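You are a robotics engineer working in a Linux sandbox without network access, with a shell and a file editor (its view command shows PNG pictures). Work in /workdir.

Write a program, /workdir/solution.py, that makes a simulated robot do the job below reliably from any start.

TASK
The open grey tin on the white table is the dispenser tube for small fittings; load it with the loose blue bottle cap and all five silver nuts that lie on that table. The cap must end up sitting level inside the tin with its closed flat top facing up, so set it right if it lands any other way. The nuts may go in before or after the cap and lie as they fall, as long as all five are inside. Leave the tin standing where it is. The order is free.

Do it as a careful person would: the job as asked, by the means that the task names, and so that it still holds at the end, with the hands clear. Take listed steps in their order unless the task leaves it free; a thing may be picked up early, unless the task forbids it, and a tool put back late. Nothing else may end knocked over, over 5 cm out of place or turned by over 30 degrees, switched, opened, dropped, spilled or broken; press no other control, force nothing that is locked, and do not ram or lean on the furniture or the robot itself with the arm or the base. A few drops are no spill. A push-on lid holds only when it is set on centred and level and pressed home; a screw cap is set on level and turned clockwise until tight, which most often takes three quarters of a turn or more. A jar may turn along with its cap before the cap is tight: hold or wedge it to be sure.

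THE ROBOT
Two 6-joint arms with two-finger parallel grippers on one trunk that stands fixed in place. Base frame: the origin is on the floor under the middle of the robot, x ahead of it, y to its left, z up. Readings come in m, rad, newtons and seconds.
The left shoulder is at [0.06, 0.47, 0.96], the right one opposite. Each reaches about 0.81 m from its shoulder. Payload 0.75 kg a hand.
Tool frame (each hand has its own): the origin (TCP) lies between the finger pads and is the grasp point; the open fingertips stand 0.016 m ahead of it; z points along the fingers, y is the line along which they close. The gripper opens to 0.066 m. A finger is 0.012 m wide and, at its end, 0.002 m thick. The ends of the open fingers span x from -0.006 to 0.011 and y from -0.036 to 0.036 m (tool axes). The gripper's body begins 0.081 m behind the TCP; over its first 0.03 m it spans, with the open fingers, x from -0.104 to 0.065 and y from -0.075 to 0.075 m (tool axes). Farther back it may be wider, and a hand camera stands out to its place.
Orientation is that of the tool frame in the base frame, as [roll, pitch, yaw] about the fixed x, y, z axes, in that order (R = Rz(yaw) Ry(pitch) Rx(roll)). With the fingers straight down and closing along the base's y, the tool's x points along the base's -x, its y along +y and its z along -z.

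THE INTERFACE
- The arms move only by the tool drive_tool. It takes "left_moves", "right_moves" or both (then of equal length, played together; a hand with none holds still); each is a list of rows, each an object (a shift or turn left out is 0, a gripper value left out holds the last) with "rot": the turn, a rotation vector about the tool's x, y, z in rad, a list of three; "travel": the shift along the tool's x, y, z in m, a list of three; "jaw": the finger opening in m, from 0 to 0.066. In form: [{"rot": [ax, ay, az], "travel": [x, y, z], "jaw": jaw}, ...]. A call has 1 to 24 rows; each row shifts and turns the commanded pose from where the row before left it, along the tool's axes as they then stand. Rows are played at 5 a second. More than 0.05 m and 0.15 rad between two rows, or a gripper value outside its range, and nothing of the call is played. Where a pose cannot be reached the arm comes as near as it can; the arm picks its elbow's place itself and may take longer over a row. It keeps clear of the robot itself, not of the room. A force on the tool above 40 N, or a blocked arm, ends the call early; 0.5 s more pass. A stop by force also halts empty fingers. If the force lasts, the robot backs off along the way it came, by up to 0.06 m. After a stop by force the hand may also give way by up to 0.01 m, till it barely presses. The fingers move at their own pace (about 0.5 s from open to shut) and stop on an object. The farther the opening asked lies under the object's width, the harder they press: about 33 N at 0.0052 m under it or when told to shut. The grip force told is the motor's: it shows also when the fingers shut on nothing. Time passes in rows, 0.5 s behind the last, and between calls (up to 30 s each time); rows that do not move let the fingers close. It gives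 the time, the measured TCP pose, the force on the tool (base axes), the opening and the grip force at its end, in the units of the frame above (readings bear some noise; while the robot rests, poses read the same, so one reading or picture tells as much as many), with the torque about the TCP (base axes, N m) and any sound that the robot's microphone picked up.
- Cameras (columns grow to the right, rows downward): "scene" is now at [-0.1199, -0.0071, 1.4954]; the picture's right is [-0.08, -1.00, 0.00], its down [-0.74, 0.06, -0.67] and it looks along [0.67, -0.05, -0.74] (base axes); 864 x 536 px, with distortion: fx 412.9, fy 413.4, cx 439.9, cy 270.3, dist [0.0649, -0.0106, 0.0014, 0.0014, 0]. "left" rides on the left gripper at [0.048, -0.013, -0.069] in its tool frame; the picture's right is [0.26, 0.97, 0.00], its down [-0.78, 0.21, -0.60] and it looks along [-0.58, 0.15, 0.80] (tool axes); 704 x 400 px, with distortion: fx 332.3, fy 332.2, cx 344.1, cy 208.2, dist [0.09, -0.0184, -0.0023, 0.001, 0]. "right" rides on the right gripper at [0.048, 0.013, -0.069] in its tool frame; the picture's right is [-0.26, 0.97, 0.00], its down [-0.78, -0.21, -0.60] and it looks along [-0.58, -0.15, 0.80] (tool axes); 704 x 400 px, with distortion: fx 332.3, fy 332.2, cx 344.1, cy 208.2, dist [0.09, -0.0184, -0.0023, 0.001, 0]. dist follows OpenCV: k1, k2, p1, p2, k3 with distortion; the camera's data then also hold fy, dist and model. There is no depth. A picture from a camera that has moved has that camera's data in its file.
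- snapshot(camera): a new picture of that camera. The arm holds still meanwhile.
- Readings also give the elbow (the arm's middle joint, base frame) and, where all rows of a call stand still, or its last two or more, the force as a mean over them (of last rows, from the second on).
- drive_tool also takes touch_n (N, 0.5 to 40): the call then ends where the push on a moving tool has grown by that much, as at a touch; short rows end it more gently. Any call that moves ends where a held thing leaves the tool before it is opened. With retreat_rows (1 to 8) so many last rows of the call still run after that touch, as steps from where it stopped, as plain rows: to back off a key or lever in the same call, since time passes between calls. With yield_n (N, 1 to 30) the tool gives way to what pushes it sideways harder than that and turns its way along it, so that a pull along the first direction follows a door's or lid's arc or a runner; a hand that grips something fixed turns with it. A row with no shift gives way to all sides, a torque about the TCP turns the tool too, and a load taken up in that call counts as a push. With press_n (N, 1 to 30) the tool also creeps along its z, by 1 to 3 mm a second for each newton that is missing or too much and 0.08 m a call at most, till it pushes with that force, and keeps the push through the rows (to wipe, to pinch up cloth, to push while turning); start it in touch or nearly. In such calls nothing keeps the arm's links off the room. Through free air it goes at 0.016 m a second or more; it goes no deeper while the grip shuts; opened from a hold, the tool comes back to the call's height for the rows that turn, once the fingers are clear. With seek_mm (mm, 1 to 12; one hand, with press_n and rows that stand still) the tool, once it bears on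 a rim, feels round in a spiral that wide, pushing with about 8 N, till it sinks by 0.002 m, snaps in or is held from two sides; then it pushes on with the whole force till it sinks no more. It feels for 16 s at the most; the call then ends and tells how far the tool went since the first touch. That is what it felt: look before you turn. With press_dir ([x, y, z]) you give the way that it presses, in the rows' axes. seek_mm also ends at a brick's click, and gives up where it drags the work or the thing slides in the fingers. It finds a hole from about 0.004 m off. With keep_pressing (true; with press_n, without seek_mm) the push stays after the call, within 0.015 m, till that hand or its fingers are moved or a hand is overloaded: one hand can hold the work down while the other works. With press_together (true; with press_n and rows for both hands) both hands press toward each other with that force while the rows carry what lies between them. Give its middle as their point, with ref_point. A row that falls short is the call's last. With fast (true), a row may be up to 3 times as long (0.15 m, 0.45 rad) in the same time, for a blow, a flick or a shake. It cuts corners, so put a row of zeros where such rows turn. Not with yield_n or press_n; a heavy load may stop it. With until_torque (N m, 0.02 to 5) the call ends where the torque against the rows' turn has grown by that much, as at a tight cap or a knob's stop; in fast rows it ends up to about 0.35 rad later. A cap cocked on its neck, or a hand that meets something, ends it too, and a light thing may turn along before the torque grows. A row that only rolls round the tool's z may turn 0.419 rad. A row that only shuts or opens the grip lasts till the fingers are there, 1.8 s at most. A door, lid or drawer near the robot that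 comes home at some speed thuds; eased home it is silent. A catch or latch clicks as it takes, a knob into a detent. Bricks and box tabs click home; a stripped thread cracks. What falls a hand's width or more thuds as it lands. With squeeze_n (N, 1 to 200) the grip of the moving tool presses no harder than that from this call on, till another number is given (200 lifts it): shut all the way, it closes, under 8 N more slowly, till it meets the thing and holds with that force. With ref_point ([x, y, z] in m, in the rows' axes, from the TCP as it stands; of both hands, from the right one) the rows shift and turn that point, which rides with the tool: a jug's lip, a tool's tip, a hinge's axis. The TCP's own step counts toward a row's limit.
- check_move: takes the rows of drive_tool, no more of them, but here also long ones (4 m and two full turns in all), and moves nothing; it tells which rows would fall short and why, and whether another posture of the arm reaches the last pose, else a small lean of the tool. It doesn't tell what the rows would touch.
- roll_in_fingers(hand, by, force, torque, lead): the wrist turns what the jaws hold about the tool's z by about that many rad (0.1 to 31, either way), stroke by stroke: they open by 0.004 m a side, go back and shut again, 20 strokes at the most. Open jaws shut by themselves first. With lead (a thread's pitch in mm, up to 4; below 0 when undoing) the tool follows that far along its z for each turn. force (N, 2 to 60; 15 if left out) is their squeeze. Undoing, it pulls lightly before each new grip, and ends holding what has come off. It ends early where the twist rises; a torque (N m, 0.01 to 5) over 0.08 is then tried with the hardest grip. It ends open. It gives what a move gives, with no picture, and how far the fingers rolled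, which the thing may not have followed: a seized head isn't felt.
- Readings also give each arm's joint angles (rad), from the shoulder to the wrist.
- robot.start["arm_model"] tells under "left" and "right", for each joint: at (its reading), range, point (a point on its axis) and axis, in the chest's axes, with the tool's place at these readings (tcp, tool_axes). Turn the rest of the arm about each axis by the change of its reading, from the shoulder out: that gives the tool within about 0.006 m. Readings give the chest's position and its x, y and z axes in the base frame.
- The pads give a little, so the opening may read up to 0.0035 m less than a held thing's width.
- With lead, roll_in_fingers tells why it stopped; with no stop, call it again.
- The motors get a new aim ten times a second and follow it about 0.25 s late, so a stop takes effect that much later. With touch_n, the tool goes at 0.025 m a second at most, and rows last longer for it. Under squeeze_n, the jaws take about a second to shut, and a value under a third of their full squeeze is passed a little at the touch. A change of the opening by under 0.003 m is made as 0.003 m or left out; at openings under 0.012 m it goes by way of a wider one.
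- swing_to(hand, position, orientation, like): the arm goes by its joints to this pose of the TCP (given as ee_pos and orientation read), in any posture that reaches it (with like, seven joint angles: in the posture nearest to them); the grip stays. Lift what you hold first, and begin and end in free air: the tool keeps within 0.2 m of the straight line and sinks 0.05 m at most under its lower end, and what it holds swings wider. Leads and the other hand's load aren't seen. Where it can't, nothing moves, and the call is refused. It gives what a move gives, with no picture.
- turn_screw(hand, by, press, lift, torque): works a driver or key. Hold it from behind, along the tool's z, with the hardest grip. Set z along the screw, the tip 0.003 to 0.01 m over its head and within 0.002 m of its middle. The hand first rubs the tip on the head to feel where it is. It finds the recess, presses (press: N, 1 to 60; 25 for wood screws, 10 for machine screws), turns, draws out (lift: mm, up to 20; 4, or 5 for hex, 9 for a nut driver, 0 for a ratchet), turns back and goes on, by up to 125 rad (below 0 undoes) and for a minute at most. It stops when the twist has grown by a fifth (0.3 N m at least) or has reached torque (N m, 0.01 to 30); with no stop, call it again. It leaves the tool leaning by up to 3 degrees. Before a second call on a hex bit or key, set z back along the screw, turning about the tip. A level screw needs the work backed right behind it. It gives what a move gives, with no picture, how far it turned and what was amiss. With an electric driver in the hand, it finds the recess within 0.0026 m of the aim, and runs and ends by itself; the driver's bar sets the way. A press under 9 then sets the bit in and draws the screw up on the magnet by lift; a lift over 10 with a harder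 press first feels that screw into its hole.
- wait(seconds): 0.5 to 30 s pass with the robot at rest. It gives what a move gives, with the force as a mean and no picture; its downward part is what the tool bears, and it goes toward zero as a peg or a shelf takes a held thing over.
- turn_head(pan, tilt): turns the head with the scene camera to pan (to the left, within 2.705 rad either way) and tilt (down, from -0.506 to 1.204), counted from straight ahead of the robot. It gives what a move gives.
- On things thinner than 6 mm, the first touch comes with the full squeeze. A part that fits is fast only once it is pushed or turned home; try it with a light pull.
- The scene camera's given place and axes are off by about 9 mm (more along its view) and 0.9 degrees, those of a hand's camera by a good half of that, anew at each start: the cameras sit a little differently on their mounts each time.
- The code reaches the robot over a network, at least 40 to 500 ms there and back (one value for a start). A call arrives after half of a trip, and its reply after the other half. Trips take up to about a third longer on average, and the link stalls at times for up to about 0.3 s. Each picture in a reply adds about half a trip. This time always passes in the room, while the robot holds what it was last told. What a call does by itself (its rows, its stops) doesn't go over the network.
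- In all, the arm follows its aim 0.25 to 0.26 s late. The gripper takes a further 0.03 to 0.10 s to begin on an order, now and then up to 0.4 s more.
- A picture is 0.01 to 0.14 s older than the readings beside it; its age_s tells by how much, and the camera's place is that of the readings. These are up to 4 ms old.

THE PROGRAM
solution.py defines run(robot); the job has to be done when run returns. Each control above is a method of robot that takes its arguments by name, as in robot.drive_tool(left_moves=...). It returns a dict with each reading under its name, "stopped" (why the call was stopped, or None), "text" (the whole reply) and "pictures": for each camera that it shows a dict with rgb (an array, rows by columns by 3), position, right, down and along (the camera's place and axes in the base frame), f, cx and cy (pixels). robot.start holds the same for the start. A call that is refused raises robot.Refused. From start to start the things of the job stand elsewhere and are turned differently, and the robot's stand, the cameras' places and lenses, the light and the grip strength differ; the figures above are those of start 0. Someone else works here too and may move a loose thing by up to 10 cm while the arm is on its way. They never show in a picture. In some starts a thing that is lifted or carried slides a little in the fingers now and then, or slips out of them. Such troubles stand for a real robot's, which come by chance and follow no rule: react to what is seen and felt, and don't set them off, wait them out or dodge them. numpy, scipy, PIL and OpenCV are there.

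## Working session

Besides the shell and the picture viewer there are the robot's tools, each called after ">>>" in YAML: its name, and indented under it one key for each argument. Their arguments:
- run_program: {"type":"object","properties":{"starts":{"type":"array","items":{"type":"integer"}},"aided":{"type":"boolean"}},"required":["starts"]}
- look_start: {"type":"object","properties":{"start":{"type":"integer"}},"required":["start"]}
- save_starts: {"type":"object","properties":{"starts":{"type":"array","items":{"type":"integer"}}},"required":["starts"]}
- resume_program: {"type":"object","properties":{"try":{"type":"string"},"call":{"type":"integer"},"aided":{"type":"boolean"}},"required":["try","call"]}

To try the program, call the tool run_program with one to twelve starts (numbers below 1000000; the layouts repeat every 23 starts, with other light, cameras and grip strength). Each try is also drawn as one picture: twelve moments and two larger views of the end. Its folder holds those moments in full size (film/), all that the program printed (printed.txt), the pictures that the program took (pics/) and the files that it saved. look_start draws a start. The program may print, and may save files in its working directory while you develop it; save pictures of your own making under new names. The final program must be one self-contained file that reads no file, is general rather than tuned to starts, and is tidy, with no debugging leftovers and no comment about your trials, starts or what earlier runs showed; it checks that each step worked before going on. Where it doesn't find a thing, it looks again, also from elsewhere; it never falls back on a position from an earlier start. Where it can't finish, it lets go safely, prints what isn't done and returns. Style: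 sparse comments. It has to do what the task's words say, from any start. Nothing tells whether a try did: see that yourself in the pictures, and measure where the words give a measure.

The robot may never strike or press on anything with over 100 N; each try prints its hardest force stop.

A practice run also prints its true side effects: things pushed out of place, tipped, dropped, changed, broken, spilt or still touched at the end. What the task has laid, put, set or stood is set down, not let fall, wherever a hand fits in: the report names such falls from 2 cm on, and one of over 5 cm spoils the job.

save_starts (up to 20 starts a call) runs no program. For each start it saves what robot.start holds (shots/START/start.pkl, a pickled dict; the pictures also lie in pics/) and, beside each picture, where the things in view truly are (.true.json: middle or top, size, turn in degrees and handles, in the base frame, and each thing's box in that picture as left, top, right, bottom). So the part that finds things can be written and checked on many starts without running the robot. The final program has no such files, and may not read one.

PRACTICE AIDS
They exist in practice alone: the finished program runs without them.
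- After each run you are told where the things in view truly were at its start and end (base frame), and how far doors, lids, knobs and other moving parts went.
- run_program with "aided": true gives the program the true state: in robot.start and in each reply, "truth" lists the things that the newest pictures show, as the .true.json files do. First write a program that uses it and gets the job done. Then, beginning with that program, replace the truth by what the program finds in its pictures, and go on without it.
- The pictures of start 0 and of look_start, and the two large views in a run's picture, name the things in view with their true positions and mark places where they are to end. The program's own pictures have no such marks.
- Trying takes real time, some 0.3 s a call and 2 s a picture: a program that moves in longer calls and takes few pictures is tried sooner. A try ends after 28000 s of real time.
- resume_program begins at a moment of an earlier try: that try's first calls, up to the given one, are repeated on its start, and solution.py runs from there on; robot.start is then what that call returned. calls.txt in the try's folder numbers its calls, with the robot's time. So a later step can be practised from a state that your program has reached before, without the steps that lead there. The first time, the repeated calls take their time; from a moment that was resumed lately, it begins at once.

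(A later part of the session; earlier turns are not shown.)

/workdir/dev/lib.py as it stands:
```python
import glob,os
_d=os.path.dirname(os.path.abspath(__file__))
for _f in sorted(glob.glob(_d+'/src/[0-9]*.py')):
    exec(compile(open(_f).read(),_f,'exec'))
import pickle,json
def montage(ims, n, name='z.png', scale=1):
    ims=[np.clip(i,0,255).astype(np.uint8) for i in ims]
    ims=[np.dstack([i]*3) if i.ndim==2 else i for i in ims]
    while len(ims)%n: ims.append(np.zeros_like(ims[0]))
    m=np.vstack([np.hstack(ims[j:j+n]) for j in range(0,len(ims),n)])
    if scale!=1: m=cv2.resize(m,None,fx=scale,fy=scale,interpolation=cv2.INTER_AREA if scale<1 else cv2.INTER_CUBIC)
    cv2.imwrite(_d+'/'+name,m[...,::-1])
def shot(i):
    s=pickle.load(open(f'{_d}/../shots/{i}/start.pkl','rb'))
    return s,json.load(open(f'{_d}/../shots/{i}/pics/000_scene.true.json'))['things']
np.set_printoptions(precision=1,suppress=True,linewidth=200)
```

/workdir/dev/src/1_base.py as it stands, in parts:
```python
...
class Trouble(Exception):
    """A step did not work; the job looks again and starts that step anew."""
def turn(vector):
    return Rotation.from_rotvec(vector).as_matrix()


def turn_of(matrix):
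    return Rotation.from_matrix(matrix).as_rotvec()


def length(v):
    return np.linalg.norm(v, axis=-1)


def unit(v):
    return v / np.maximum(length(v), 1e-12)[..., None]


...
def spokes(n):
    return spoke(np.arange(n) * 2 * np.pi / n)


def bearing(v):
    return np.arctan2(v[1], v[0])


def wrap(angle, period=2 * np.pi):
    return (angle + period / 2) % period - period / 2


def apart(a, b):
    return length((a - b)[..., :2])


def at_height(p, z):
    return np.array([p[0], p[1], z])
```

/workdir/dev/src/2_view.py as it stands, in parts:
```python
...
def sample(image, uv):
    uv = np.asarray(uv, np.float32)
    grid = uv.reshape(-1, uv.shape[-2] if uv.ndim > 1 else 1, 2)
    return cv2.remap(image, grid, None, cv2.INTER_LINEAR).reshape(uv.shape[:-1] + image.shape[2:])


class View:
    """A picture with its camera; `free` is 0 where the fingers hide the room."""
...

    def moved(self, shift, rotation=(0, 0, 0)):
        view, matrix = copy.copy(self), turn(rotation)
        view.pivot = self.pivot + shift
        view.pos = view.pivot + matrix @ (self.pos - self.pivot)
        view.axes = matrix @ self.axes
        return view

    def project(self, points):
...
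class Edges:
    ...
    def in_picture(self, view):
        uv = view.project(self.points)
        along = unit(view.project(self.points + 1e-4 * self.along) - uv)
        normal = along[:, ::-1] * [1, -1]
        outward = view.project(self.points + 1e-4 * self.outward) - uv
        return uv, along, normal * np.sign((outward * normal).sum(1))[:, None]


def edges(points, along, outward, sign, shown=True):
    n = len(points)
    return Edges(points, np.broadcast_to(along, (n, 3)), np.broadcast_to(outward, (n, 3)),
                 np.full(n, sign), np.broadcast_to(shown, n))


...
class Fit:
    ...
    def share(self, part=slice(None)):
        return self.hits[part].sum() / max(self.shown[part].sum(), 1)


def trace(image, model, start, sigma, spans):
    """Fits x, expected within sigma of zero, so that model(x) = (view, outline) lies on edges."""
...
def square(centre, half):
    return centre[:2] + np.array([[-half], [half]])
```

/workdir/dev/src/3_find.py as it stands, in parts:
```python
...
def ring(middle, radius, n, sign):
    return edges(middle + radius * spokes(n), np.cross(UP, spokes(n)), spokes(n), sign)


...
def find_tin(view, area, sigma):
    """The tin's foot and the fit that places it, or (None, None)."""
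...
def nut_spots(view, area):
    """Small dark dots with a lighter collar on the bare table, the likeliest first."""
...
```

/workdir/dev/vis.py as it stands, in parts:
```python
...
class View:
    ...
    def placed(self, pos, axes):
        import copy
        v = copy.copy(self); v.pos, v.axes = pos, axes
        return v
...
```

View /workdir/start0/pics/000_scene.png

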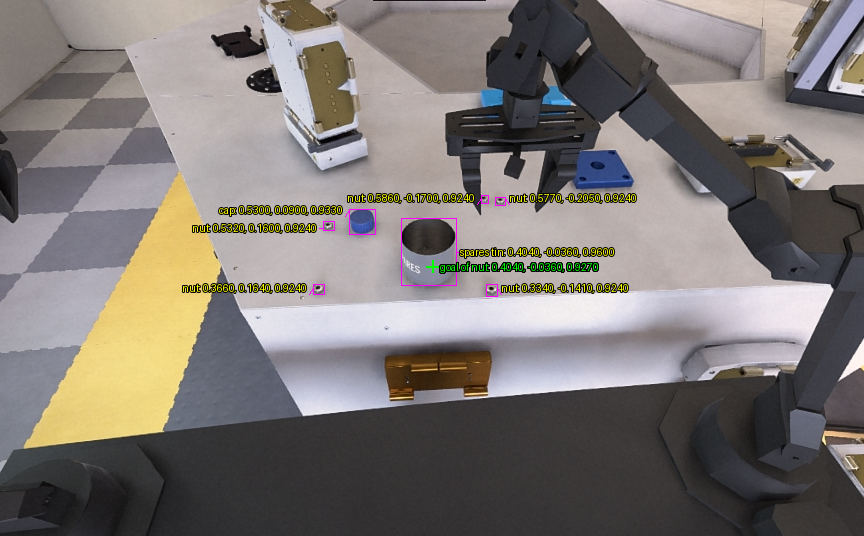

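```bash
cd /workdir/dev; cat > src/4_hand.py <<'E'
# ---------------------------------------------------------------- the hand's shape

@dataclass
class Pose:
    pos: np.ndarray
    axes: np.ndarray

    def __matmul__(self, other):
        return Pose(self.place(other.pos), self.axes @ other.axes)

    def inverse(self):
        return Pose(-self.pos @ self.axes, self.axes.T)

    def place(self, points):
        return self.pos + points @ self.axes.T

    def shifted(self, shift):
        return Pose(self.pos + shift, self.axes)

    def back(self, distance):
        return self.shifted(-distance * self.axes[:, 2])


def hand_axes(yaw, pitch=0.0):
    """Fingers down, the camera on the side away from `yaw`; pitch tips the fingers toward `yaw`."""
    return turn(yaw * UP) @ turn([0, -pitch, 0]) @ np.diag([-1.0, 1.0, -1.0])


def finger_sections(jaw, depths):
    """Corners of both fingers' cross sections at these depths behind the tip."""
    knots = [0, 0.053, 0.066, 0.072]
    near = np.interp(depths, knots, [0.0094, 0.020, 0.031, 0.022])
    far = np.interp(depths, knots, [-0.0006, -0.0186, -0.023, -0.022])
    inner = np.interp(depths, knots, [0.0, 0.0048, 0.006, 0.007]) + jaw / 2
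    outer = np.interp(depths, knots, [0.0015, 0.0243, 0.026, 0.026]) + jaw / 2
    finger = np.stack([np.stack([x, y, TIP[2] - depths], -1)
                       for x, y in ((near, inner), (near, outer), (far, outer), (far, inner))], 1)
    return np.array([finger, finger * [1, -1, 1]])


def finger_points(jaw):
    corners = finger_sections(jaw, np.arange(0, 0.097, 0.002))
    faces = (corners + np.roll(corners, 1, 2))[:, ::2] / 2
    return np.concatenate([corners.reshape(-1, 3), faces.reshape(-1, 3)])


def box_points(low, high, step):
    sides = (np.linspace(a, b, int(np.ceil((b - a) / step)) + 1) for a, b in zip(low, high))
    return np.stack(np.meshgrid(*sides), -1).reshape(-1, 3)


BODY = np.concatenate([box_points((-0.104, -0.075, -0.081), (0.065, 0.075, -0.081), 0.008),
                       box_points((-0.104, -0.075, -0.111), (0.065, 0.075, -0.096), 0.02),
                       box_points((0.038, -0.023, -0.079), (0.058, 0.023, -0.062), 0.01)])


def finger_outline(jaw):
    """The edges of both fingertips that the hand camera sees against the room."""
    sections = finger_sections(jaw, np.array([0.001, 0.031]))
    outline = None
    for (tip, root), mirror in zip(sections, ([1, 1, 1], [1, -1, 1])):
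        for start, end, outward in ((tip[1], root[1], (1, 0.5, 0.5)), (tip[0], tip[3], (0, -1, 0.3)),
                                    (tip[3], root[3], (-0.3, -1, 0))):
            line = edges(np.linspace(start, end, 16)[2:-2], unit(end - start), np.multiply(outward, mirror), 1)
            outline = line if outline is None else outline + line
    return outline


def find_mount(view, jaw, guess):
    """The camera's pose in the tool frame, from how it sees the fingertips; None if they don't show."""
    view, outline = view.placed(guess), finger_outline(jaw)
    image = 40 * np.log(view.grey + 10)
    shifts = box_points((-0.015, -0.015, -0.014), (0.015, 0.015, 0.014), 0.0012)
    uv = view.project(outline.points[::3] - shifts[:, None])
    across, soft = 4 * outline.in_picture(view)[2][::3], cv2.GaussianBlur(image, (0, 0), 2)
    contrast = np.clip(sample(soft, uv + across) - sample(soft, uv - across), -10, 25).sum(1)
    fit = trace(image, lambda x: (view.moved(x[:3], x[3:]), outline), [*shifts[contrast.argmax()], 0, 0, 0],
                [0.005] * 3 + [0.008] * 3, (6, 4, 3, 3))
    if fit.share() < 0.6:
        return None
    view = view.moved(fit.x[:3], fit.x[3:])
    return Pose(view.pos, view.axes)


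def clear_of(view, solids):
    """A mask of the picture without these convex solids."""
    mask = np.ones_like(view.grey)
    for points in solids:
        hull = cv2.convexHull(np.round(view.project(points.reshape(-1, 3))).astype(np.int32))
        cv2.fillConvexPoly(mask, hull, 0)
    return cv2.erode(mask, np.ones((7, 7)))


E
cat > src/5_arm.py <<'E'
# ---------------------------------------------------------------- the arms

UPPER_ARM, FOREARM, WRIST_TO_TCP = 0.30594, 0.3, 0.2
REACH = 0.575
DEAD_BAND = 0.75 * np.array([0.002, 0.020, 0.012, 0.003, 0.006, 0.005])
WRIST_AXES = np.array([[0.0, 0.0, 1.0], [0.0, 1.0, 0.0], [-1.0, 0.0, 0.0]])
CRUISE = TABLE + TIN_H + 0.025


class Arm:
    """One arm. Poses are true ones: the readings, corrected by `shift` and `lean`."""

    def __init__(self, robot, side):
        self.robot, self.side = robot, side
        self.shoulder = np.array([0.06, 0.47 if side == "left" else -0.47, 0.96])
        self.shift, self.lean = np.zeros(3), np.eye(3)
        self.note(robot.start)
        self.aim, self.slack = self.read, np.zeros(6)
        camera = View(robot.start["pictures"][side])
        self.given_mount = self.mount = self.read.inverse() @ Pose(camera.pos, camera.axes)
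        self.calibrated = False
        self.load = np.zeros((0, 3))

    def note(self, reply):
        axes = Rotation.from_euler("xyz", reply[self.side + "_orientation"]).as_matrix()
        self.read = Pose(np.array(reply[self.side + "_ee_pos"]), axes)
        self.width = reply[self.side + "_grip_width"]

    @property
    def pose(self):
        return Pose(self.read.pos + self.shift, self.lean @ self.read.axes)

    def as_read(self, pose):
        return Pose(pose.pos - self.shift, self.lean.T @ pose.axes)

    def azimuth(self, pos):
        return bearing(pos - self.shoulder)

    def wrist(self, read):
        return read.back(WRIST_TO_TCP).pos - self.shoulder

    def joints(self, read):
        """Azimuth, the upper arm's slope, the elbow's bend and the three wrist angles."""
        wrist = self.wrist(read)
        far = min(length(wrist), UPPER_ARM + FOREARM - 1e-4)
        bend = np.arccos((far ** 2 - UPPER_ARM ** 2 - FOREARM ** 2) / (2 * UPPER_ARM * FOREARM))
        slope = np.arctan2(wrist[2], length(wrist[:2])) + np.arcsin(FOREARM * np.sin(bend) / far)
        m = (turn(bearing(wrist) * UP) @ turn([0, bend - slope, 0])).T @ read.axes @ WRIST_AXES.T
        return np.array([bearing(wrist), slope, bend,
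                         np.arctan2(m[1, 0], -m[2, 0]), np.arccos(m[0, 0]), np.arctan2(m[0, 1], m[0, 2])])

    def pose_at(self, joints):
        azimuth, slope, bend = joints[:3]
        upper = turn(azimuth * UP) @ turn([0, -slope, 0])
        fore = upper @ turn([0, bend, 0])
        axes = fore @ Rotation.from_euler("XYX", joints[3:]).as_matrix() @ WRIST_AXES
        return Pose(self.shoulder + UPPER_ARM * upper[:, 0] + FOREARM * fore[:, 0], axes).back(-WRIST_TO_TCP)

    def reaches(self, pose):
        read = self.as_read(pose)
        if not 0.28 < length(self.wrist(read)) <= REACH:
            return False
        roll, pitch, spin = self.joints(read)[3:]
        return abs(roll) < 1.4 and 0.35 < pitch < 2.1 and abs(spin) < 2.85

    def eased(self, pose):
        """The pose, leaned outward about the fingertips as far as it takes to reach it."""
        for _ in range(60):
            read = self.as_read(pose)
            if length(self.wrist(read)) <= REACH + 0.003 and self.joints(read)[4] < 2.12:
                break
            axes = turn(0.02 * unit(np.cross(pose.pos - self.shoulder, UP))) @ pose.axes
            pose = Pose(pose.place(TIP) - axes @ TIP, axes)
        return pose

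    def line(self, start, goal, step=0.04):
        """Poses along a straight line, the wrist never turning through its back."""
        def spelled(pose):
            swing = np.cross(-UP, pose.axes[:, 2])
            swing = unit(swing) * np.arccos(np.clip(-pose.axes[2, 2], -1, 1))
            yaw = bearing(-turn(-swing) @ pose.axes[:, 0])
            azimuth = self.azimuth(pose.pos)
            return np.array([*pose.pos, *swing, azimuth + wrap(yaw - azimuth)])

        a, b = spelled(start), spelled(goal)
        n = int(max(length((b - a)[:3]) / step, length((b - a)[3:]) / 0.12)) + 1
        return [Pose(v[:3], turn(v[3:6]) @ hand_axes(v[6])) for v in np.linspace(a, b, n + 1)[1:]]

    def drive(self, rows, **options):
        reply = self.robot.drive_tool(**{self.side + "_moves": rows}, **options)
        self.note(reply)
        if reply["stopped"]:
            self.aim, self.slack = self.read, np.zeros(6)
            raise Trouble(f"the {self.side} arm stopped: {reply['stopped']}")

    def follow(self, poses, jaw=None):
        """Plays the poses, taking up each joint's dead band where the joint turns back."""
        joints = self.joints(self.read)
        sag = np.clip(self.joints(self.aim) - joints - self.slack, -0.04, 0.04)
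        rows = []
        for pose in poses:
            wanted = self.joints(self.as_read(pose))
            moving = abs(wanted - joints) > 0.002
            self.slack = np.where(moving, DEAD_BAND * np.sign(wanted - joints), self.slack)
            joints = np.where(moving, wanted, joints)
            aim = self.pose_at(wanted + sag + self.slack)
            step = self.aim.inverse() @ aim
            spin = turn_of(step.axes)
            n = int(max(length(step.pos) / 0.049, length(spin) / 0.148)) + 1
            rows += [{"rot": (spin / n).tolist(), "travel": (step.pos / n @ turn(spin * k / n)).tolist()}
                     for k in range(n)]
            self.aim = aim
        if jaw is not None:
            rows[0]["jaw"] = jaw
        for first in range(0, len(rows), 24):
            self.drive(rows[first:first + 24])

    def settle(self, goal, within):
        """Corrects the soft arm until the fingertips read within that distance of the goal."""
        for _ in range(4):
            if length(goal.place(TIP) - self.pose.place(TIP)) < within:
                return
            self.follow([goal])

    def move(self, goal, within=0.002, step=0.012):
        self.follow(self.line(self.pose, goal, step))
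        self.settle(goal, within)

    def points(self, pose):
        return pose.place(np.concatenate([finger_points(self.width), BODY, self.load]))

    def raised(self, pose):
        """The pose lifted, and leaned where need be, until hand and load clear the tin's rim."""
        for _ in range(4):
            pose = self.eased(pose.shifted(max(CRUISE - self.points(pose)[:, 2].min(), 0) * UP))
        return pose

    def travel(self, goal, jaw=None, within=0.01):
        """Up, across and down."""
        start, end = self.raised(self.pose), self.raised(goal)
        path = [*map(self.eased, self.line(self.pose, start, 0.025)),
                *map(self.raised, self.line(start, end)),
                *map(self.eased, self.line(end, goal, 0.025))]
        self.follow(path, jaw)
        self.settle(path[-1], within)

    def set_jaw(self, jaw, **options):
        self.drive([{"jaw": jaw}], **options)

    def park(self):
        home = Pose(self.shoulder + [0.24, 0, 0.2], hand_axes(0.0))
        if length(home.pos - self.pose.pos) > 0.06:
            self.travel(home, within=0.04)

    def look(self):
        view = View(self.robot.snapshot(camera=self.side)["pictures"][self.side])
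        self.read = Pose(view.pos, view.axes) @ self.given_mount.inverse()
        pose = self.pose
        view = view.placed(pose @ self.mount)
        view.pivot = pose.pos
        sections = pose.place(finger_sections(self.width, np.arange(0, 0.08, 0.011)))
        solids = [finger[k:k + 2] for finger in sections for k in range(len(finger) - 1)]
        view.free = clear_of(view, solids + [pose.place(self.load)] * bool(len(self.load)))
        return view

    def correct(self, shift, rotation=(0, 0, 0)):
        self.shift, self.lean = self.shift + shift, turn(rotation) @ self.lean


E
python - <<'E'
import re
p='/workdir/dev/src/2_view.py'; s=open(p).read()
s=s.replace('''    def moved(self, shift''','''    def placed(self, pose):
        view = copy.copy(self)
        view.pos, view.axes, view.pivot = pose.pos, pose.axes, pose.pos
        return view

    def moved(self, shift''')
open(p,'w').write(s)
E
cat > t4.py <<'E'
from lib import *
import time
S0,X=pickle.load(open('a3.pkl','rb'))
class R: pass
errs=[]
for i in range(40):
    s,T=shot(i); r=R(); r.start=s
    for h in ('left','right'):
        a=Arm(r,h); t=time.time(); m=find_mount(View(s['pictures'][h]),a.width,a.mount); t=time.time()-t
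        q=a.joints(a.read); P=a.pose_at(q)
        assert length(P.pos-a.read.pos)<1e-6 and abs(P.axes-a.read.axes).max()<1e-6
        if m is None: print(i,h,'none'); continue
        errs.append(np.r_[(m.pos-a.mount.pos-X[i,h][:3])*1000,np.degrees(turn_of(m.axes@a.mount.axes.T)-X[i,h][3:])])
np.set_printoptions(precision=2)
print(t,np.percentile(errs,[0,10,50,90,100],axis=0),q,s['right_joint angles'])
E
python t4.py
```

```text
0.042484283447265625 [[-1.07 -1.5  -2.18 -0.49 -0.6  -0.34]
 [ 0.04 -0.76 -0.55 -0.32 -0.11 -0.2 ]
 [ 0.35 -0.01 -0.26  0.01  0.06 -0.01]
 [ 0.68  0.63  0.    0.3   0.21  0.18]
 [ 1.63  1.1   0.31  0.5   0.35  0.32]] [ 0.87  1.18  0.68 -0.    2.08  0.87] [0.866, 0.19, 0.0, 0.883, 0.0, 2.079, 0.866]
```

```bash
cd /workdir/dev; sed -i 's|np.array(\[0.001, 0.031\])|np.array([0.0, 0.03])|' src/4_hand.py
cat > t5.py <<'E'
from lib import *
import time
def disc(r,h): return np.concatenate([r*spokes(24)+z*UP for z in (-h/2,0,h/2)])
def gap_to(points, foot, radius, height):
    side, over = apart(points, foot) - radius, points[:, 2] - foot[2] - height
    return np.where((side > 0) & (over > 0), np.hypot(side, over), np.maximum(side, over)).min()
def way_in(tin,axes,jaw,load,floor,margin):
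    cloud=np.concatenate([finger_points(jaw),load])@axes.T; body=BODY@axes.T
    low=cloud[:,2].min(); path=[]
    for h in np.arange(TIN_H-0.004,floor-1e-6,-0.001):
        z=TABLE+h-low
        c,r=cv2.minEnclosingCircle(cloud[cloud[:,2]+z<TABLE+TIN_H+0.001,:2].astype(np.float32)*1000)
        pos=at_height(tin[:2]-np.array(c)/1000,z)
        if r/1000>TIN_BORE-margin or gap_to(body+pos,tin,TIN_R,TIN_H)<0.005: break
        path.append(Pose(pos,axes))
    return path,low
tin=np.array([0,0,TABLE])
for margin in (0.002,0.004):
  print('margin',margin)
  for pitch in range(-50,55,5):
    A=hand_axes(0.,np.radians(pitch))
    tips=finger_sections(0.047,np.array([0.])).reshape(-1,3)@A.T
    mid=A@TIP+UP*(0.008-CAP_H/2)
    P,low=way_in(tin,A,0.051,(disc(CAP_R,CAP_H)+mid)@A,0.004,margin)
    N,nlow=way_in(tin,A,0.024,(disc(NUT_R,NUT_H))+TIP-[0,0,.003],0.02,margin)
    w=lambda P:(P[-1].back(0.2).pos-[0,0,.96])
    rad=lambda P:min(np.sqrt(.575**2-(p.back(.2).pos[2]-.96)**2)-p.back(.2).pos[0] for p in P)
    print(pitch,'cap fall %.0f off %.0f maxdist %.3f'%((P[-1].pos[2]+low-TABLE-.004)*1000,(P[-1].pos+mid)[0]*1000,rad(P)),'| nut h %.0f maxdist %.3f'%((N[-1].pos[2]+nlow-TABLE)*1000,rad(N)))
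class R: pass
for i in range(23):
    s,T=shot(i); tin=np.array([o for o in T if o['name']=='spares tin'][0]['centre'])
    print(i,'%.3f %.3f'%(apart(tin,np.array([.06,.47,0])),apart(tin,np.array([.06,-.47,0]))),[(o['name'],round(float(apart(np.array(o['centre']),np.array([.06,.47,0]))),2),round(float(apart(np.array(o['centre']),np.array([.06,-.47,0]))),2)) for o in T if o['name']!='spares tin'])
E
python t5.py
```

```text
margin 0.002
-50 cap fall 50 off -20 maxdist 0.375 | nut h 54 maxdist 0.383
-45 cap fall 46 off -21 maxdist 0.382 | nut h 48 maxdist 0.391
-40 cap fall 43 off -20 maxdist 0.390 | nut h 42 maxdist 0.400
-35 cap fall 39 off -21 maxdist 0.400 | nut h 35 maxdist 0.411
-30 cap fall 36 off -21 maxdist 0.411 | nut h 23 maxdist 0.423
-25 cap fall 31 off -21 maxdist 0.424 | nut h 20 maxdist 0.434
-20 cap fall 28 off -21 maxdist 0.437 | nut h 20 maxdist 0.448
-15 cap fall 26 off -17 maxdist 0.452 | nut h 20 maxdist 0.461
-10 cap fall 24 off -13 maxdist 0.468 | nut h 20 maxdist 0.477
-5 cap fall 23 off -7 maxdist 0.485 | nut h 20 maxdist 0.494
0 cap fall 21 off -3 maxdist 0.503 | nut h 20 maxdist 0.512
5 cap fall 23 off 2 maxdist 0.522 | nut h 20 maxdist 0.530
10 cap fall 23 off 8 maxdist 0.542 | nut h 20 maxdist 0.548
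15 cap fall 24 off 13 maxdist 0.563 | nut h 20 maxdist 0.567
20 cap fall 26 off 17 maxdist 0.583 | nut h 24 maxdist 0.585
25 cap fall 27 off 21 maxdist 0.602 | nut h 30 maxdist 0.602
30 cap fall 31 off 21 maxdist 0.621 | nut h 36 maxdist 0.617
35 cap fall 34 off 21 maxdist 0.639 | nut h 40 maxdist 0.634
40 cap fall 38 off 21 maxdist 0.658 | nut h 44 maxdist 0.651
45 cap fall 42 off 21 maxdist 0.675 | nut h 48 maxdist 0.668
50 cap fall 45 off 21 maxdist 0.691 | nut h 53 maxdist 0.683
margin 0.004
-50 cap fall 51 off -19 maxdist 0.375 | nut h 55 maxdist 0.383
-45 cap fall 48 off -19 maxdist 0.382 | nut h 51 maxdist 0.391
-40 cap fall 44 off -19 maxdist 0.390 | nut h 45 maxdist 0.400
-35 cap fall 41 off -19 maxdist 0.400 | nut h 39 maxdist 0.411
-30 cap fall 38 off -19 maxdist 0.411 | nut h 34 maxdist 0.423
-25 cap fall 34 off -19 maxdist 0.424 | nut h 25 maxdist 0.434
-20 cap fall 32 off -19 maxdist 0.437 | nut h 25 maxdist 0.448
-15 cap fall 29 off -15 maxdist 0.452 | nut h 22 maxdist 0.461
-10 cap fall 28 off -12 maxdist 0.468 | nut h 21 maxdist 0.477
-5 cap fall 27 off -6 maxdist 0.485 | nut h 20 maxdist 0.494
0 cap fall 25 off -2 maxdist 0.503 | nut h 22 maxdist 0.512
5 cap fall 27 off 2 maxdist 0.522 | nut h 22 maxdist 0.530
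10 cap fall 27 off 8 maxdist 0.542 | nut h 22 maxdist 0.548
15 cap fall 28 off 11 maxdist 0.563 | nut h 24 maxdist 0.567
20 cap fall 30 off 16 maxdist 0.583 | nut h 26 maxdist 0.585
25 cap fall 32 off 19 maxdist 0.603 | nut h 30 maxdist 0.602
30 cap fall 34 off 19 maxdist 0.622 | nut h 36 maxdist 0.617
35 cap fall 37 off 19 maxdist 0.641 | nut h 40 maxdist 0.634
40 cap fall 41 off 19 maxdist 0.659 | nut h 44 maxdist 0.651
45 cap fall 44 off 19 maxdist 0.676 | nut h 48 maxdist 0.668
50 cap fall 47 off 19 maxdist 0.692 | nut h 53 maxdist 0.683
0 0.612 0.554 [('cap', 0.6, 0.73), ('nut', 0.43, 0.7), ('nut', 0.83, 0.61), ('nut', 0.67, 0.43), ('nut', 0.56, 0.79), ('nut', 0.85, 0.58)]
1 0.577 0.558 [('cap', 0.53, 0.69), ('nut', 0.44, 0.64), ('nut', 0.78, 0.6), ('nut', 0.78, 0.44), ('nut', 0.4, 0.72), ('nut', 0.83, 0.4), ('square adapter plate', 1.04, 0.51), ('front dock contact block', 1.36, 0.59)]
2 0.534 0.648 [('cap', 0.58, 0.77), ('nut', 0.59, 0.58), ('nut', 0.82, 0.61), ('nut', 0.83, 0.53), ('nut', 0.45, 0.89), ('nut', 0.88, 0.43)]
3 0.557 0.582 [('cap', 0.53, 0.77), ('nut', 0.51, 0.69), ('nut', 0.73, 0.62), ('nut', 0.69, 0.5), ('nut', 0.44, 0.74), ('nut', 0.81, 0.53)]Traceback (most recent call last):
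  File "/workdir/dev/t5.py", line 32, in <module>
    print(i,'%.3f %.3f'%(apart(tin,np.array([.06,.47,0])),apart(tin,np.array([.06,-.47,0]))),[(o['name'],round(float(apart(np.array(o['centre']),np.array([.06,.47,0]))),2),round(float(apart(np.array(o['centre']),np.array([.06,-.47,0]))),2)) for o in T if o['name']!='spares tin'])
                                                                                                                                    ~^^^^^^^^^^
KeyError: 'centre'
```

```bash
cd /workdir/dev; cat > t6.py <<'E'
from lib import *
ims=[]
for st in (0,3,9):
    L=pickle.load(open(f'../runs/005_start{st}/log.pkl','rb'))
    C=[]
    for e in L:
        if e[0]!='snap' or e[1]=='scene': continue
        v=View(e[3]['pictures'][e[1]])
        for p,sc,*f in nut_spots(v,square(v.pos,0.16))[:6]:
            d=length(p-v.pos)
            if d<0.22 and sc>0.5 and f[1]>-0.3: C.append((d,v,p))
    C.sort(key=lambda c:c[0])
    for d,v,p in C[:16]:
        uv=v.project(p); n=int(0.017*332/d)*2+1
        ims.append(cv2.resize(cv2.getRectSubPix(v.rgb.astype(np.uint8),(n,n),tuple(map(float,uv))),(190,190),interpolation=cv2.INTER_CUBIC))
montage(ims,8)
E
python t6.py
```

```text
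(no output)
```

View /workdir/dev/z.png

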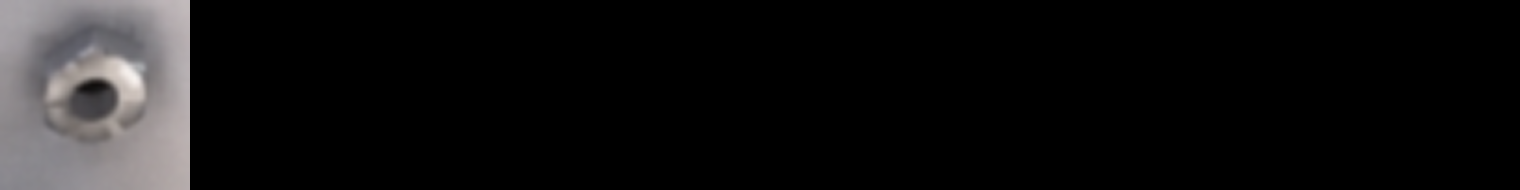

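```bash
cd /workdir/dev; cat > src/6_plan.py <<'E'
# ---------------------------------------------------------------- planning

def gap_to(points, foot, radius, height):
    """The points' least distance from a cylinder that stands on its foot."""
    side, over = apart(points, foot) - radius, points[:, 2] - foot[2] - height
    return np.where((side > 0) & (over > 0), np.hypot(side, over), np.maximum(side, over)).min()


def lean_of(axes):
    return np.arccos(np.clip(-axes[2, 2], -1, 1))


def way_in(arm, tin, axes, jaw, load, floor):
    """Poses that sink hand and load into the tin, centred in its mouth, as deep as they fit."""
    cloud, body = np.concatenate([finger_points(jaw), load]) @ axes.T, BODY @ axes.T
    lowest, path, height = cloud[:, 2].min(), [], TIN_H
    for level in np.arange(TIN_H - 0.004, floor - 1e-6, -0.001):
        z = TABLE + level - lowest
        inside = cloud[cloud[:, 2] + z < TABLE + TIN_H + 0.001, :2]
        centre, radius = cv2.minEnclosingCircle(1000 * inside.astype(np.float32))
        pose = Pose(at_height(tin[:2] - np.array(centre) / 1000, z), axes)
        if radius / 1000 > TIN_BORE - 0.003 or gap_to(body + pose.pos, tin, TIN_R, TIN_H) < 0.005:
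            break
        path.append(pose)
        height = level
    path = path[::-8][::-1]
    return (height, path) if path and all(map(arm.reaches, path)) else (np.inf, None)


def vantage(arm, target, distance, slant=0.0, twists=(0, -0.6, 0.6, -1.2, 1.2)):
    """A pose from which the camera sees the target between the fingertips, as near that slant as may be."""
    options = []
    for twist in twists:
        for pitch in np.radians(np.arange(-25, 41, 5)):
            axes = hand_axes(arm.azimuth(target) + twist, pitch)
            ray = axes @ unit(TIP - arm.mount.pos)
            pose = Pose(target - distance * ray - axes @ arm.mount.pos, axes)
            farther = max(CRUISE - arm.points(pose)[:, 2].min(), 0) / -ray[2]
            pose = pose.shifted(-farther * ray)
            if arm.reaches(pose):
                options.append((abs(np.arccos(-ray[2]) - slant) + 0.1 * abs(twist) + farther, pose))
    return min(options, key=lambda option: option[0])[1] if options else None


E
cat > drv_a.py <<'E'
import pickle
LOG=[]
def P(*a):
    with open('log.txt','a') as f: print(*a,file=f)
np.set_printoptions(precision=1,suppress=True,linewidth=200)
def snap(arm,tag,**k):
    v=arm.look(); w=copy.copy(v); w.rgb=v.rgb.astype(np.uint8); w.grey=None; w.free=v.free.astype(np.uint8)
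    LOG.append(dict(tag=tag,side=arm.side,view=vars(w),pose=vars(arm.pose),width=arm.width,mount=vars(arm.mount),**k)); return v
def see_tin(arm,view,tin,sig):
    foot,fit=find_tin(view,square(tin,0.08),sig)
    if foot is None: P('no tin'); return
    P('tin',(foot-tin)*1000,'dz %.1f'%(fit.x[2]*1000),np.degrees(fit.x[3:]),fit.share(RIM),fit.shown[RIM].sum())
    arm.correct(at_height(tin-foot,fit.x[2]),[*fit.x[3:],0])
def run(robot):
    T=robot.start['truth']
    arms=[Arm(robot,s) for s in ('left','right')]
    for a in arms: a.park()
    T=robot.snapshot(camera='scene')['truth']
    tin=at_height([o for o in T if o['name']=='spares tin'][0]['centre'],TABLE)
    try:
      for a in arms:
        a.travel(vantage(a,tin+0.04*UP,0.24,0.7)); v=a.look(); a.mount=find_mount(v,a.width,a.mount)
        see_tin(a,snap(a,'tin'),tin,[.02,.02,.015,.06,.06])
        for o in T:
            if o['name'] not in ('nut','cap'): continue
            p=np.array(o['centre'])
            if min(arms,key=lambda b:apart(b.shoulder,p)) is not a: continue
            a.travel(vantage(a,p,0.2),jaw=JAW_MAX); v=snap(a,'far',truth=o)
            if o['name']=='cap': continue
            top=p+0.004*UP
            def refine(v,top):
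                S=nut_spots(v,square(top,0.03)); S=[s for s in S if s[2]>0.15] or S
                g=S[0][0]
                def model(x):
                    return v.moved(x[2]*UP),ring(g+[x[0],x[1],0],HOLE_R,32,1)
                fit=trace(v.grey,model,np.zeros(3),[.005,.005,.003],(4,3,2,2))
                P('  nut',(g+[*fit.x[:2],0]-top)*1000,'dz %.1f'%(fit.x[2]*1000),fit.share())
                return g+[*fit.x[:2],0],fit.x[2]
            top,dz=refine(v,top)
            best=None
            for k in range(6):
                for pitch in np.radians(np.arange(-10,45,5)):
                    yaw=np.radians(o['yaw'])+k*np.pi/3
                    A=hand_axes(yaw,pitch); g=Pose(at_height(top,TABLE+0.005*abs(np.sin(pitch)))-A@TIP,A)
                    if all(a.reaches(g.back(d)) and gap_to(g.back(d).place(np.concatenate([finger_points(0.036),BODY])),tin,TIN_R,TIN_H)>0.012 for d in (0,.04)):
                        c=abs(pitch)+0.1*abs(wrap(yaw-a.azimuth(p)))
                        if best is None or c<best[0]: best=(c,A,pitch)
            if best is None: P('no grasp'); continue
            _,A,pitch=best; G=lambda:Pose(at_height(top,TABLE+0.005*abs(np.sin(pitch)))-A@TIP,A)
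            P(a.side,p,'pitch',np.degrees(pitch))
            a.travel(G().back(0.045),jaw=0.036,within=0.004); v=snap(a,'45',truth=o); top,dz=refine(v,top)
            a.move(G().back(0.018)); P('  err',(a.pose.place(TIP)-G().back(.018).place(TIP))*1000); v=snap(a,'18',truth=o); top,dz=refine(v,top)
            a.move(G().back(0.006)); P('  err',(a.pose.place(TIP)-G().back(.006).place(TIP))*1000); v=snap(a,'6',truth=o); top,dz=refine(v,top)
            g=G(); zs=[]
            for d in (0,-.003,-.006,-.009,-.012):
                a.follow([Pose(at_height(g.pos,a.pose.pos[2]-0.004),A)]); zs.append((a.pose.place(TIP)[2]-g.place(TIP)[2])*1000)
                if len(zs)>1 and zs[-2]-zs[-1]<1.5: break
            P('  floor',np.array(zs)); snap(a,'floor',truth=o)
            a.move(a.pose.back(0.045),within=0.01)
        a.park()
    finally:
        pickle.dump(LOG,open('log.pkl','wb'))
E
cat > build.sh <<'E'
#!/bin/bash
cd /workdir/dev; cat src/[0-9]*.py $1 > ../solution.py
E
chmod +x build.sh; ./build.sh drv_a.py; python -c "import ast;ast.parse(open('/workdir/solution.py').read())"
```

```text
(no output)
```

>>> run_program:
  starts: [0,3]
  aided: true

```text
start 0: the program crashed; ended at 18 s after 11 calls; force stops 0; side effects: none; picture: runs/007_start0/film.png
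truly, at the start (base frame, m): cap middle [0.53, 0.09, 0.933], turned -90.0 degrees; nut middle [0.366, 0.164, 0.924], turned 54.0 degrees; spares tin middle [0.404, -0.036, 0.96], turned -149.0 degrees; nut middle [0.586, -0.17, 0.924], turned 18.0 degrees; nut middle [0.334, -0.141, 0.924], turned 179.0 degrees; nut middle [0.532, 0.16, 0.924], turned -70.0 degrees; nut middle [0.577, -0.205, 0.924], turned -99.0 degrees
truly, at the end (base frame, m): cap middle [0.53, 0.09, 0.933], turned -90.0 degrees; tin top [0.404, -0.036, 0.924], turned -149.0 degrees; nut middle [0.393, 0.088, 0.924], turned 48.0 degrees; spares tin middle [0.404, -0.036, 0.96], turned -149.0 degrees; nut middle [0.586, -0.17, 0.924], turned 18.0 degrees; nut middle [0.334, -0.141, 0.924], turned 179.0 degrees; nut middle [0.532, 0.16, 0.924], turned -70.0 degrees; nut middle [0.577, -0.205, 0.924], turned -99.0 degrees; corner dock lock pin middle [0.76, 0.156, 0.985], slid to 0.0 (shut 0.0, open 0.026); square adapter plate middle [0.663, -0.447, 0.929], turned -92.0 degrees; front dock contact block middle [0.61, -0.74, 0.984], slid to -0.0 (shut 0.0, open 0.003)
truly, parts that move: front dock contact block slides from 0 (shut) to 3 (open) mm: -0 at the start, -0 to -0 on the way, -0 at the end; corner dock lock pin slides from 0 (shut) to 26 (open) mm: 0 at the start, 0 to 0 on the way, 0 at the end
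Traceback (most recent call last):
  File "solution.py", line 676, in run
    a.travel(G().back(0.045),jaw=0.036,within=0.004); v=snap(a,'45',truth=o); top,dz=refine(v,top)
                                                                                     ~~~~~~^^^^^^^
  File "solution.py", line 658, in refine
    g=S[0][0]
      ~^^^
IndexError: list index out of range

start 3: the program ran to its end; ended at 98 s after 89 calls; force stops 0; side effects: none; picture: runs/007_start3/film.png
truly, at the start (base frame, m): cap middle [0.49, 0.166, 0.933], turned -90.0 degrees; nut middle [0.431, 0.116, 0.924], turned -160.0 degrees; spares tin middle [0.382, 0.015, 0.96], turned -10.0 degrees; nut middle [0.541, -0.076, 0.924], turned 85.0 degrees; nut middle [0.417, -0.117, 0.924], turned 93.0 degrees; nut middle [0.398, 0.193, 0.924], turned -113.0 degrees; nut middle [0.514, -0.202, 0.924], turned -134.0 degrees
truly, at the end (base frame, m): cap middle [0.49, 0.166, 0.933], turned -90.0 degrees; nut middle [0.431, 0.116, 0.924], turned -160.0 degrees; spares tin middle [0.382, 0.015, 0.96], turned -10.0 degrees; nut middle [0.541, -0.076, 0.924], turned 85.0 degrees; nut middle [0.417, -0.117, 0.924], turned 93.0 degrees; nut middle [0.398, 0.193, 0.924], turned -113.0 degrees; nut middle [0.514, -0.202, 0.924], turned -134.0 degrees; square adapter plate middle [0.623, -0.371, 0.929], turned -92.0 degrees
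truly, parts that move: front dock contact block slides from 0 (shut) to 3 (open) mm: -0 at the start, -0 to -0 on the way, -0 at the end; corner dock lock pin slides from 0 (shut) to 26 (open) mm: 0 at the start, 0 to 0 on the way, 0 at the end; corner dock contact block slides from 0 (shut) to 3 (open) mm: 2 at the start, 2 to 2 on the way, 2 at the end
```

```bash
cd /workdir; cat runs/007_start0/log.txt; echo; cat runs/007_start3/log.txt; cat >> dev/lib.py <<'E'
def logged(path):
    out=[]
    for e in pickle.load(open(path,'rb')):
        if 'view' in e:
            v=View.__new__(View); v.__dict__.update(e['view']); v.rgb=v.rgb.astype(np.float32); v.grey=v.rgb.mean(2); v.free=v.free.astype(np.float32); e['view']=v
        out.append(e)
    return out
def shade(v):
    im=v.rgb.copy(); edge=cv2.morphologyEx(v.free,cv2.MORPH_GRADIENT,np.ones((3,3)))>0; im[edge]=(255,0,0); return im
E
cd dev; python - <<'E'
from lib import *
L=logged('../runs/007_start0/log.pkl')+logged('../runs/007_start3/log.pkl')
montage([shade(e['view']) for e in L[:20]],4,scale=0.6)
E
```

```text
tin [2. 7. 0.] dz 3.5 [ 0.  -2.6] 0.9166666666666666 96
  nut [-1.4 -2.   0. ] dz -1.9 1.0
left [0.4 0.2 0.9] pitch 0.0

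tin [1.3 8.9 0. ] dz -2.7 [-2.2  0.6] 0.9891304347826086 92
  nut [-0.9 -2.2  0. ] dz -1.5 1.0
left [0.4 0.1 0.9] pitch 0.0
  nut [-1.8  1.3  0. ] dz -5.3 1.0
  err [-0.1  0.5  1.9]
  nut [-0.7  0.2  0. ] dz -7.2 1.0
  err [ 0.8 -0.3 -0.6]
  nut [-0.5  0.1  0. ] dz -8.0 1.0
  floor [-3.  -3.2]
  nut [ 0.3 -3.4  0. ] dz -1.9 1.0
left [0.4 0.2 0.9] pitch 0.0
  nut [-1.8  3.2  0. ] dz -5.2 1.0
  err [-0.7 -0.2  0.1]
  nut [-0.9  0.6  0. ] dz -7.5 1.0
  err [-0.3  1.4  0.7]
  nut [-0.3  0.3  0. ] dz -7.9 1.0
  floor [ 4.6 -0.2 -2.6 -2.7]
tin [ 1.3 -0.6  0. ] dz -0.7 [-0.3 -0.7] 1.0 96
  nut [ 1.3 -0.2  0. ] dz 0.4 1.0
right [ 0.5 -0.1  0.9] pitch 25.0
  nut [-5.6  0.5  0. ] dz -2.7 1.0
  err [-1.2  1.6 -0.1]
  nut [-1.3 -0.5  0. ] dz -2.8 1.0
  err [-0.3  0.1 -0.1]
  nut [-0.3 -0.1  0. ] dz -2.7 1.0
  floor [2.1 0.1 0.1]
  nut [0.  0.7 0. ] dz -0.2 1.0
right [ 0.4 -0.1  0.9] pitch 0.0
  nut [-3.2  0.7  0. ] dz -4.3 1.0
  err [ 1.  -0.6  0.9]
  nut [-1.4 -0.   0. ] dz -4.0 0.875
  err [-0.7 -0.7 -0.9]
  nut [-0.2 -0.3  0. ] dz -3.3 1.0
  floor [ 0.6 -1.  -1. ]
  nut [0.2 0.2 0. ] dz -0.3 1.0
right [ 0.5 -0.2  0.9] pitch 5.0
  nut [-2.4 -0.1  0. ] dz -3.6 1.0
  err [ 0.7 -0.6  0.5]
  nut [-1.2 -0.1  0. ] dz -3.7 1.0
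  err [ 0.6 -0.4 -0.7]
  nut [-0.4 -0.5  0. ] dz -3.3 1.0
  floor [-0.3 -0.3]
```

View /workdir/dev/z.png

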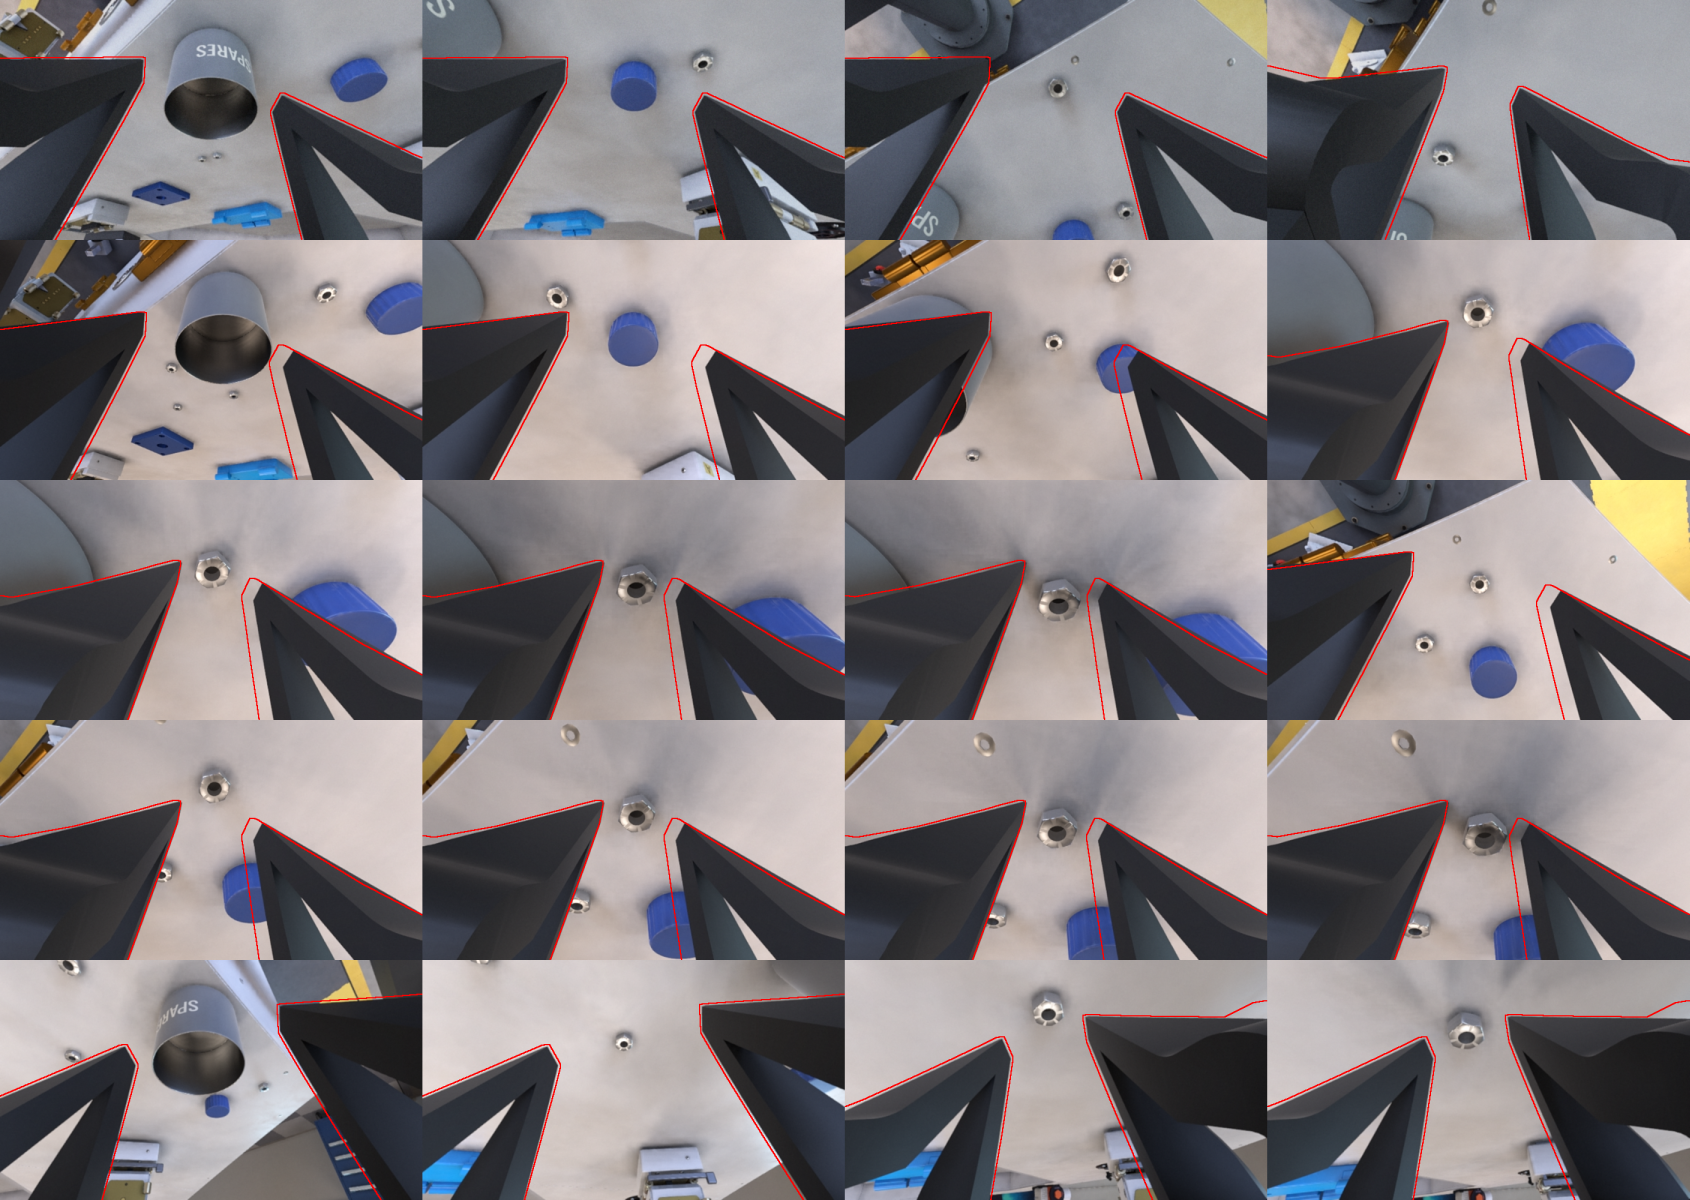

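```bash
cd /workdir/dev; cat > t7.py <<'E'
from lib import *
class R: pass
S0,X=pickle.load(open('a3.pkl','rb'))
def trial(view,jaw,guess):
    view, outline = view.placed(guess), finger_outline(jaw)
    view.free=np.ones_like(view.grey)
    image = 40 * np.log(view.grey + 10)
    shifts = box_points((-0.015, -0.015, -0.014), (0.015, 0.015, 0.014), 0.0012)
    uv = view.project(outline.points[::3] - shifts[:, None])
    across, soft = 4 * outline.in_picture(view)[2][::3], cv2.GaussianBlur(image, (0, 0), 2)
    contrast = np.clip(sample(soft, uv + across) - sample(soft, uv - across), -10, 25).sum(1)
    fit = trace(image, lambda x: (view.moved(x[:3], x[3:]), outline), [*shifts[contrast.argmax()], 0, 0, 0],
                [0.005] * 3 + [0.008] * 3, (6, 4, 3, 3))
    return fit
for st in (0,3):
    r=R(); r.start=shot(st)[0]
    for e in logged(f'../runs/007_start{st}/log.pkl'):
        a=Arm(r,e['side']); f=trial(e['view'],e['width'],a.mount)
        print(st,e['side'],e['tag'],e['width'],f.x*1000,'%.2f'%f.share(),f.shown.sum(),'used',(e['mount']['pos']-a.mount.pos)*1000)
E
python t7.py
```

```text
0 left tin 0.0661 [-3.3 -1.1 -1.9  2.   6.5 -1.3] 1.00 72 used [-3.4 -1.2 -1.8]
0 left far 0.0661 [-3.3 -1.1 -2.   2.4  6.5 -1.8] 1.00 72 used [-3.4 -1.2 -1.8]
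0 left far 0.0661 [-3.3 -1.2 -2.   2.1  5.1 -3. ] 0.75 72 used [-3.4 -1.2 -1.8]
0 left 45 0.036 [-3.5 -1.  -1.8  3.2  7.  -1.7] 1.00 72 used [-3.4 -1.2 -1.8]
3 left tin 0.0659 [-2.4 -4.6  8.6  4.4  2.5 -7.9] 1.00 72 used [ 2.1 -2.9  0.7]
3 left far 0.0659 [-2.3 -4.7  8.6  4.6  2.  -8.3] 1.00 72 used [ 2.1 -2.9  0.7]
3 left far 0.0659 [-2.3 -4.8  8.5  3.5  2.1 -8.9] 0.99 72 used [ 2.1 -2.9  0.7]
3 left 45 0.0358 [-2.5 -4.3  8.7  7.   2.5 -5.4] 0.99 72 used [ 2.1 -2.9  0.7]
3 left 18 0.0358 [-2.5 -4.4  8.7  6.7  3.1 -6.2] 0.99 72 used [ 2.1 -2.9  0.7]
3 left 6 0.0358 [-2.5 -4.4  8.7  6.5  3.3 -6.5] 0.99 72 used [ 2.1 -2.9  0.7]
3 left floor 0.0362 [-2.1 -4.6  7.8  6.5  2.8 -7.3] 1.00 72 used [ 2.1 -2.9  0.7]
3 left far 0.0659 [-2.3 -4.7  8.6  4.4  2.2 -8.1] 1.00 72 used [ 2.1 -2.9  0.7]
3 left 45 0.0358 [-2.5 -4.4  8.7  6.9  2.9 -6.5] 0.99 72 used [ 2.1 -2.9  0.7]
3 left 18 0.0358 [-2.5 -4.3  8.7  7.   2.7 -6.3] 1.00 72 used [ 2.1 -2.9  0.7]
3 left 6 0.0358 [-2.5 -4.4  8.7  6.7  2.5 -6.5] 1.00 72 used [ 2.1 -2.9  0.7]
3 left floor 0.0362 [-2.3 -4.5  8.3  6.9  1.8 -7. ] 1.00 72 used [ 2.1 -2.9  0.7]
3 right tin 0.0659 [-8.8 -1.2  4.4  0.1 -5.9 -5.4] 1.00 72 used [-8.9 -0.9  4.4]
3 right far 0.0659 [-8.8 -1.1  4.3  0.1 -4.6 -5.2] 1.00 72 used [-8.9 -0.9  4.4]
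3 right 45 0.0358 [-9.1 -1.2  4.7 -0.3 -3.6 -4. ] 1.00 72 used [-8.9 -0.9  4.4]
3 right 18 0.0358 [-9.1 -1.2  4.7 -0.1 -3.6 -4.1] 1.00 72 used [-8.9 -0.9  4.4]
3 right 6 0.0358 [-9.1 -1.2  4.7 -0.  -3.9 -4. ] 1.00 72 used [-8.9 -0.9  4.4]
3 right floor 0.0362 [-8.9 -1.1  4.3 -0.4 -4.3 -4.1] 1.00 72 used [-8.9 -0.9  4.4]
3 right far 0.0659 [-8.9 -0.9  4.3  1.8 -4.1 -4.7] 1.00 72 used [-8.9 -0.9  4.4]
3 right 45 0.0358 [-9.1 -1.1  4.7  0.1 -3.5 -3.7] 1.00 72 used [-8.9 -0.9  4.4]
3 right 18 0.0358 [-9.1 -1.1  4.7 -0.2 -3.5 -3.7] 1.00 72 used [-8.9 -0.9  4.4]
3 right 6 0.0358 [-9.1 -1.1  4.7  0.2 -3.9 -3.5] 1.00 72 used [-8.9 -0.9  4.4]
3 right floor 0.0358 [-8.8 -1.1  3.8 -0.3 -4.1 -3.7] 1.00 72 used [-8.9 -0.9  4.4]
3 right far 0.0659 [-8.8 -1.1  4.4  0.8 -5.2 -5. ] 0.96 72 used [-8.9 -0.9  4.4]
3 right 45 0.0358 [-9.1 -1.1  4.7  0.1 -3.5 -3.6] 1.00 72 used [-8.9 -0.9  4.4]
3 right 18 0.0358 [-9.1 -1.1  4.7  0.  -3.7 -3.5] 1.00 72 used [-8.9 -0.9  4.4]
3 right 6 0.0358 [-9.1 -1.1  4.7  0.3 -3.8 -3.3] 1.00 72 used [-8.9 -0.9  4.4]
3 right floor 0.0358 [-8.8 -1.   3.9  0.  -4.  -3.6] 1.00 72 used [-8.9 -0.9  4.4]
```

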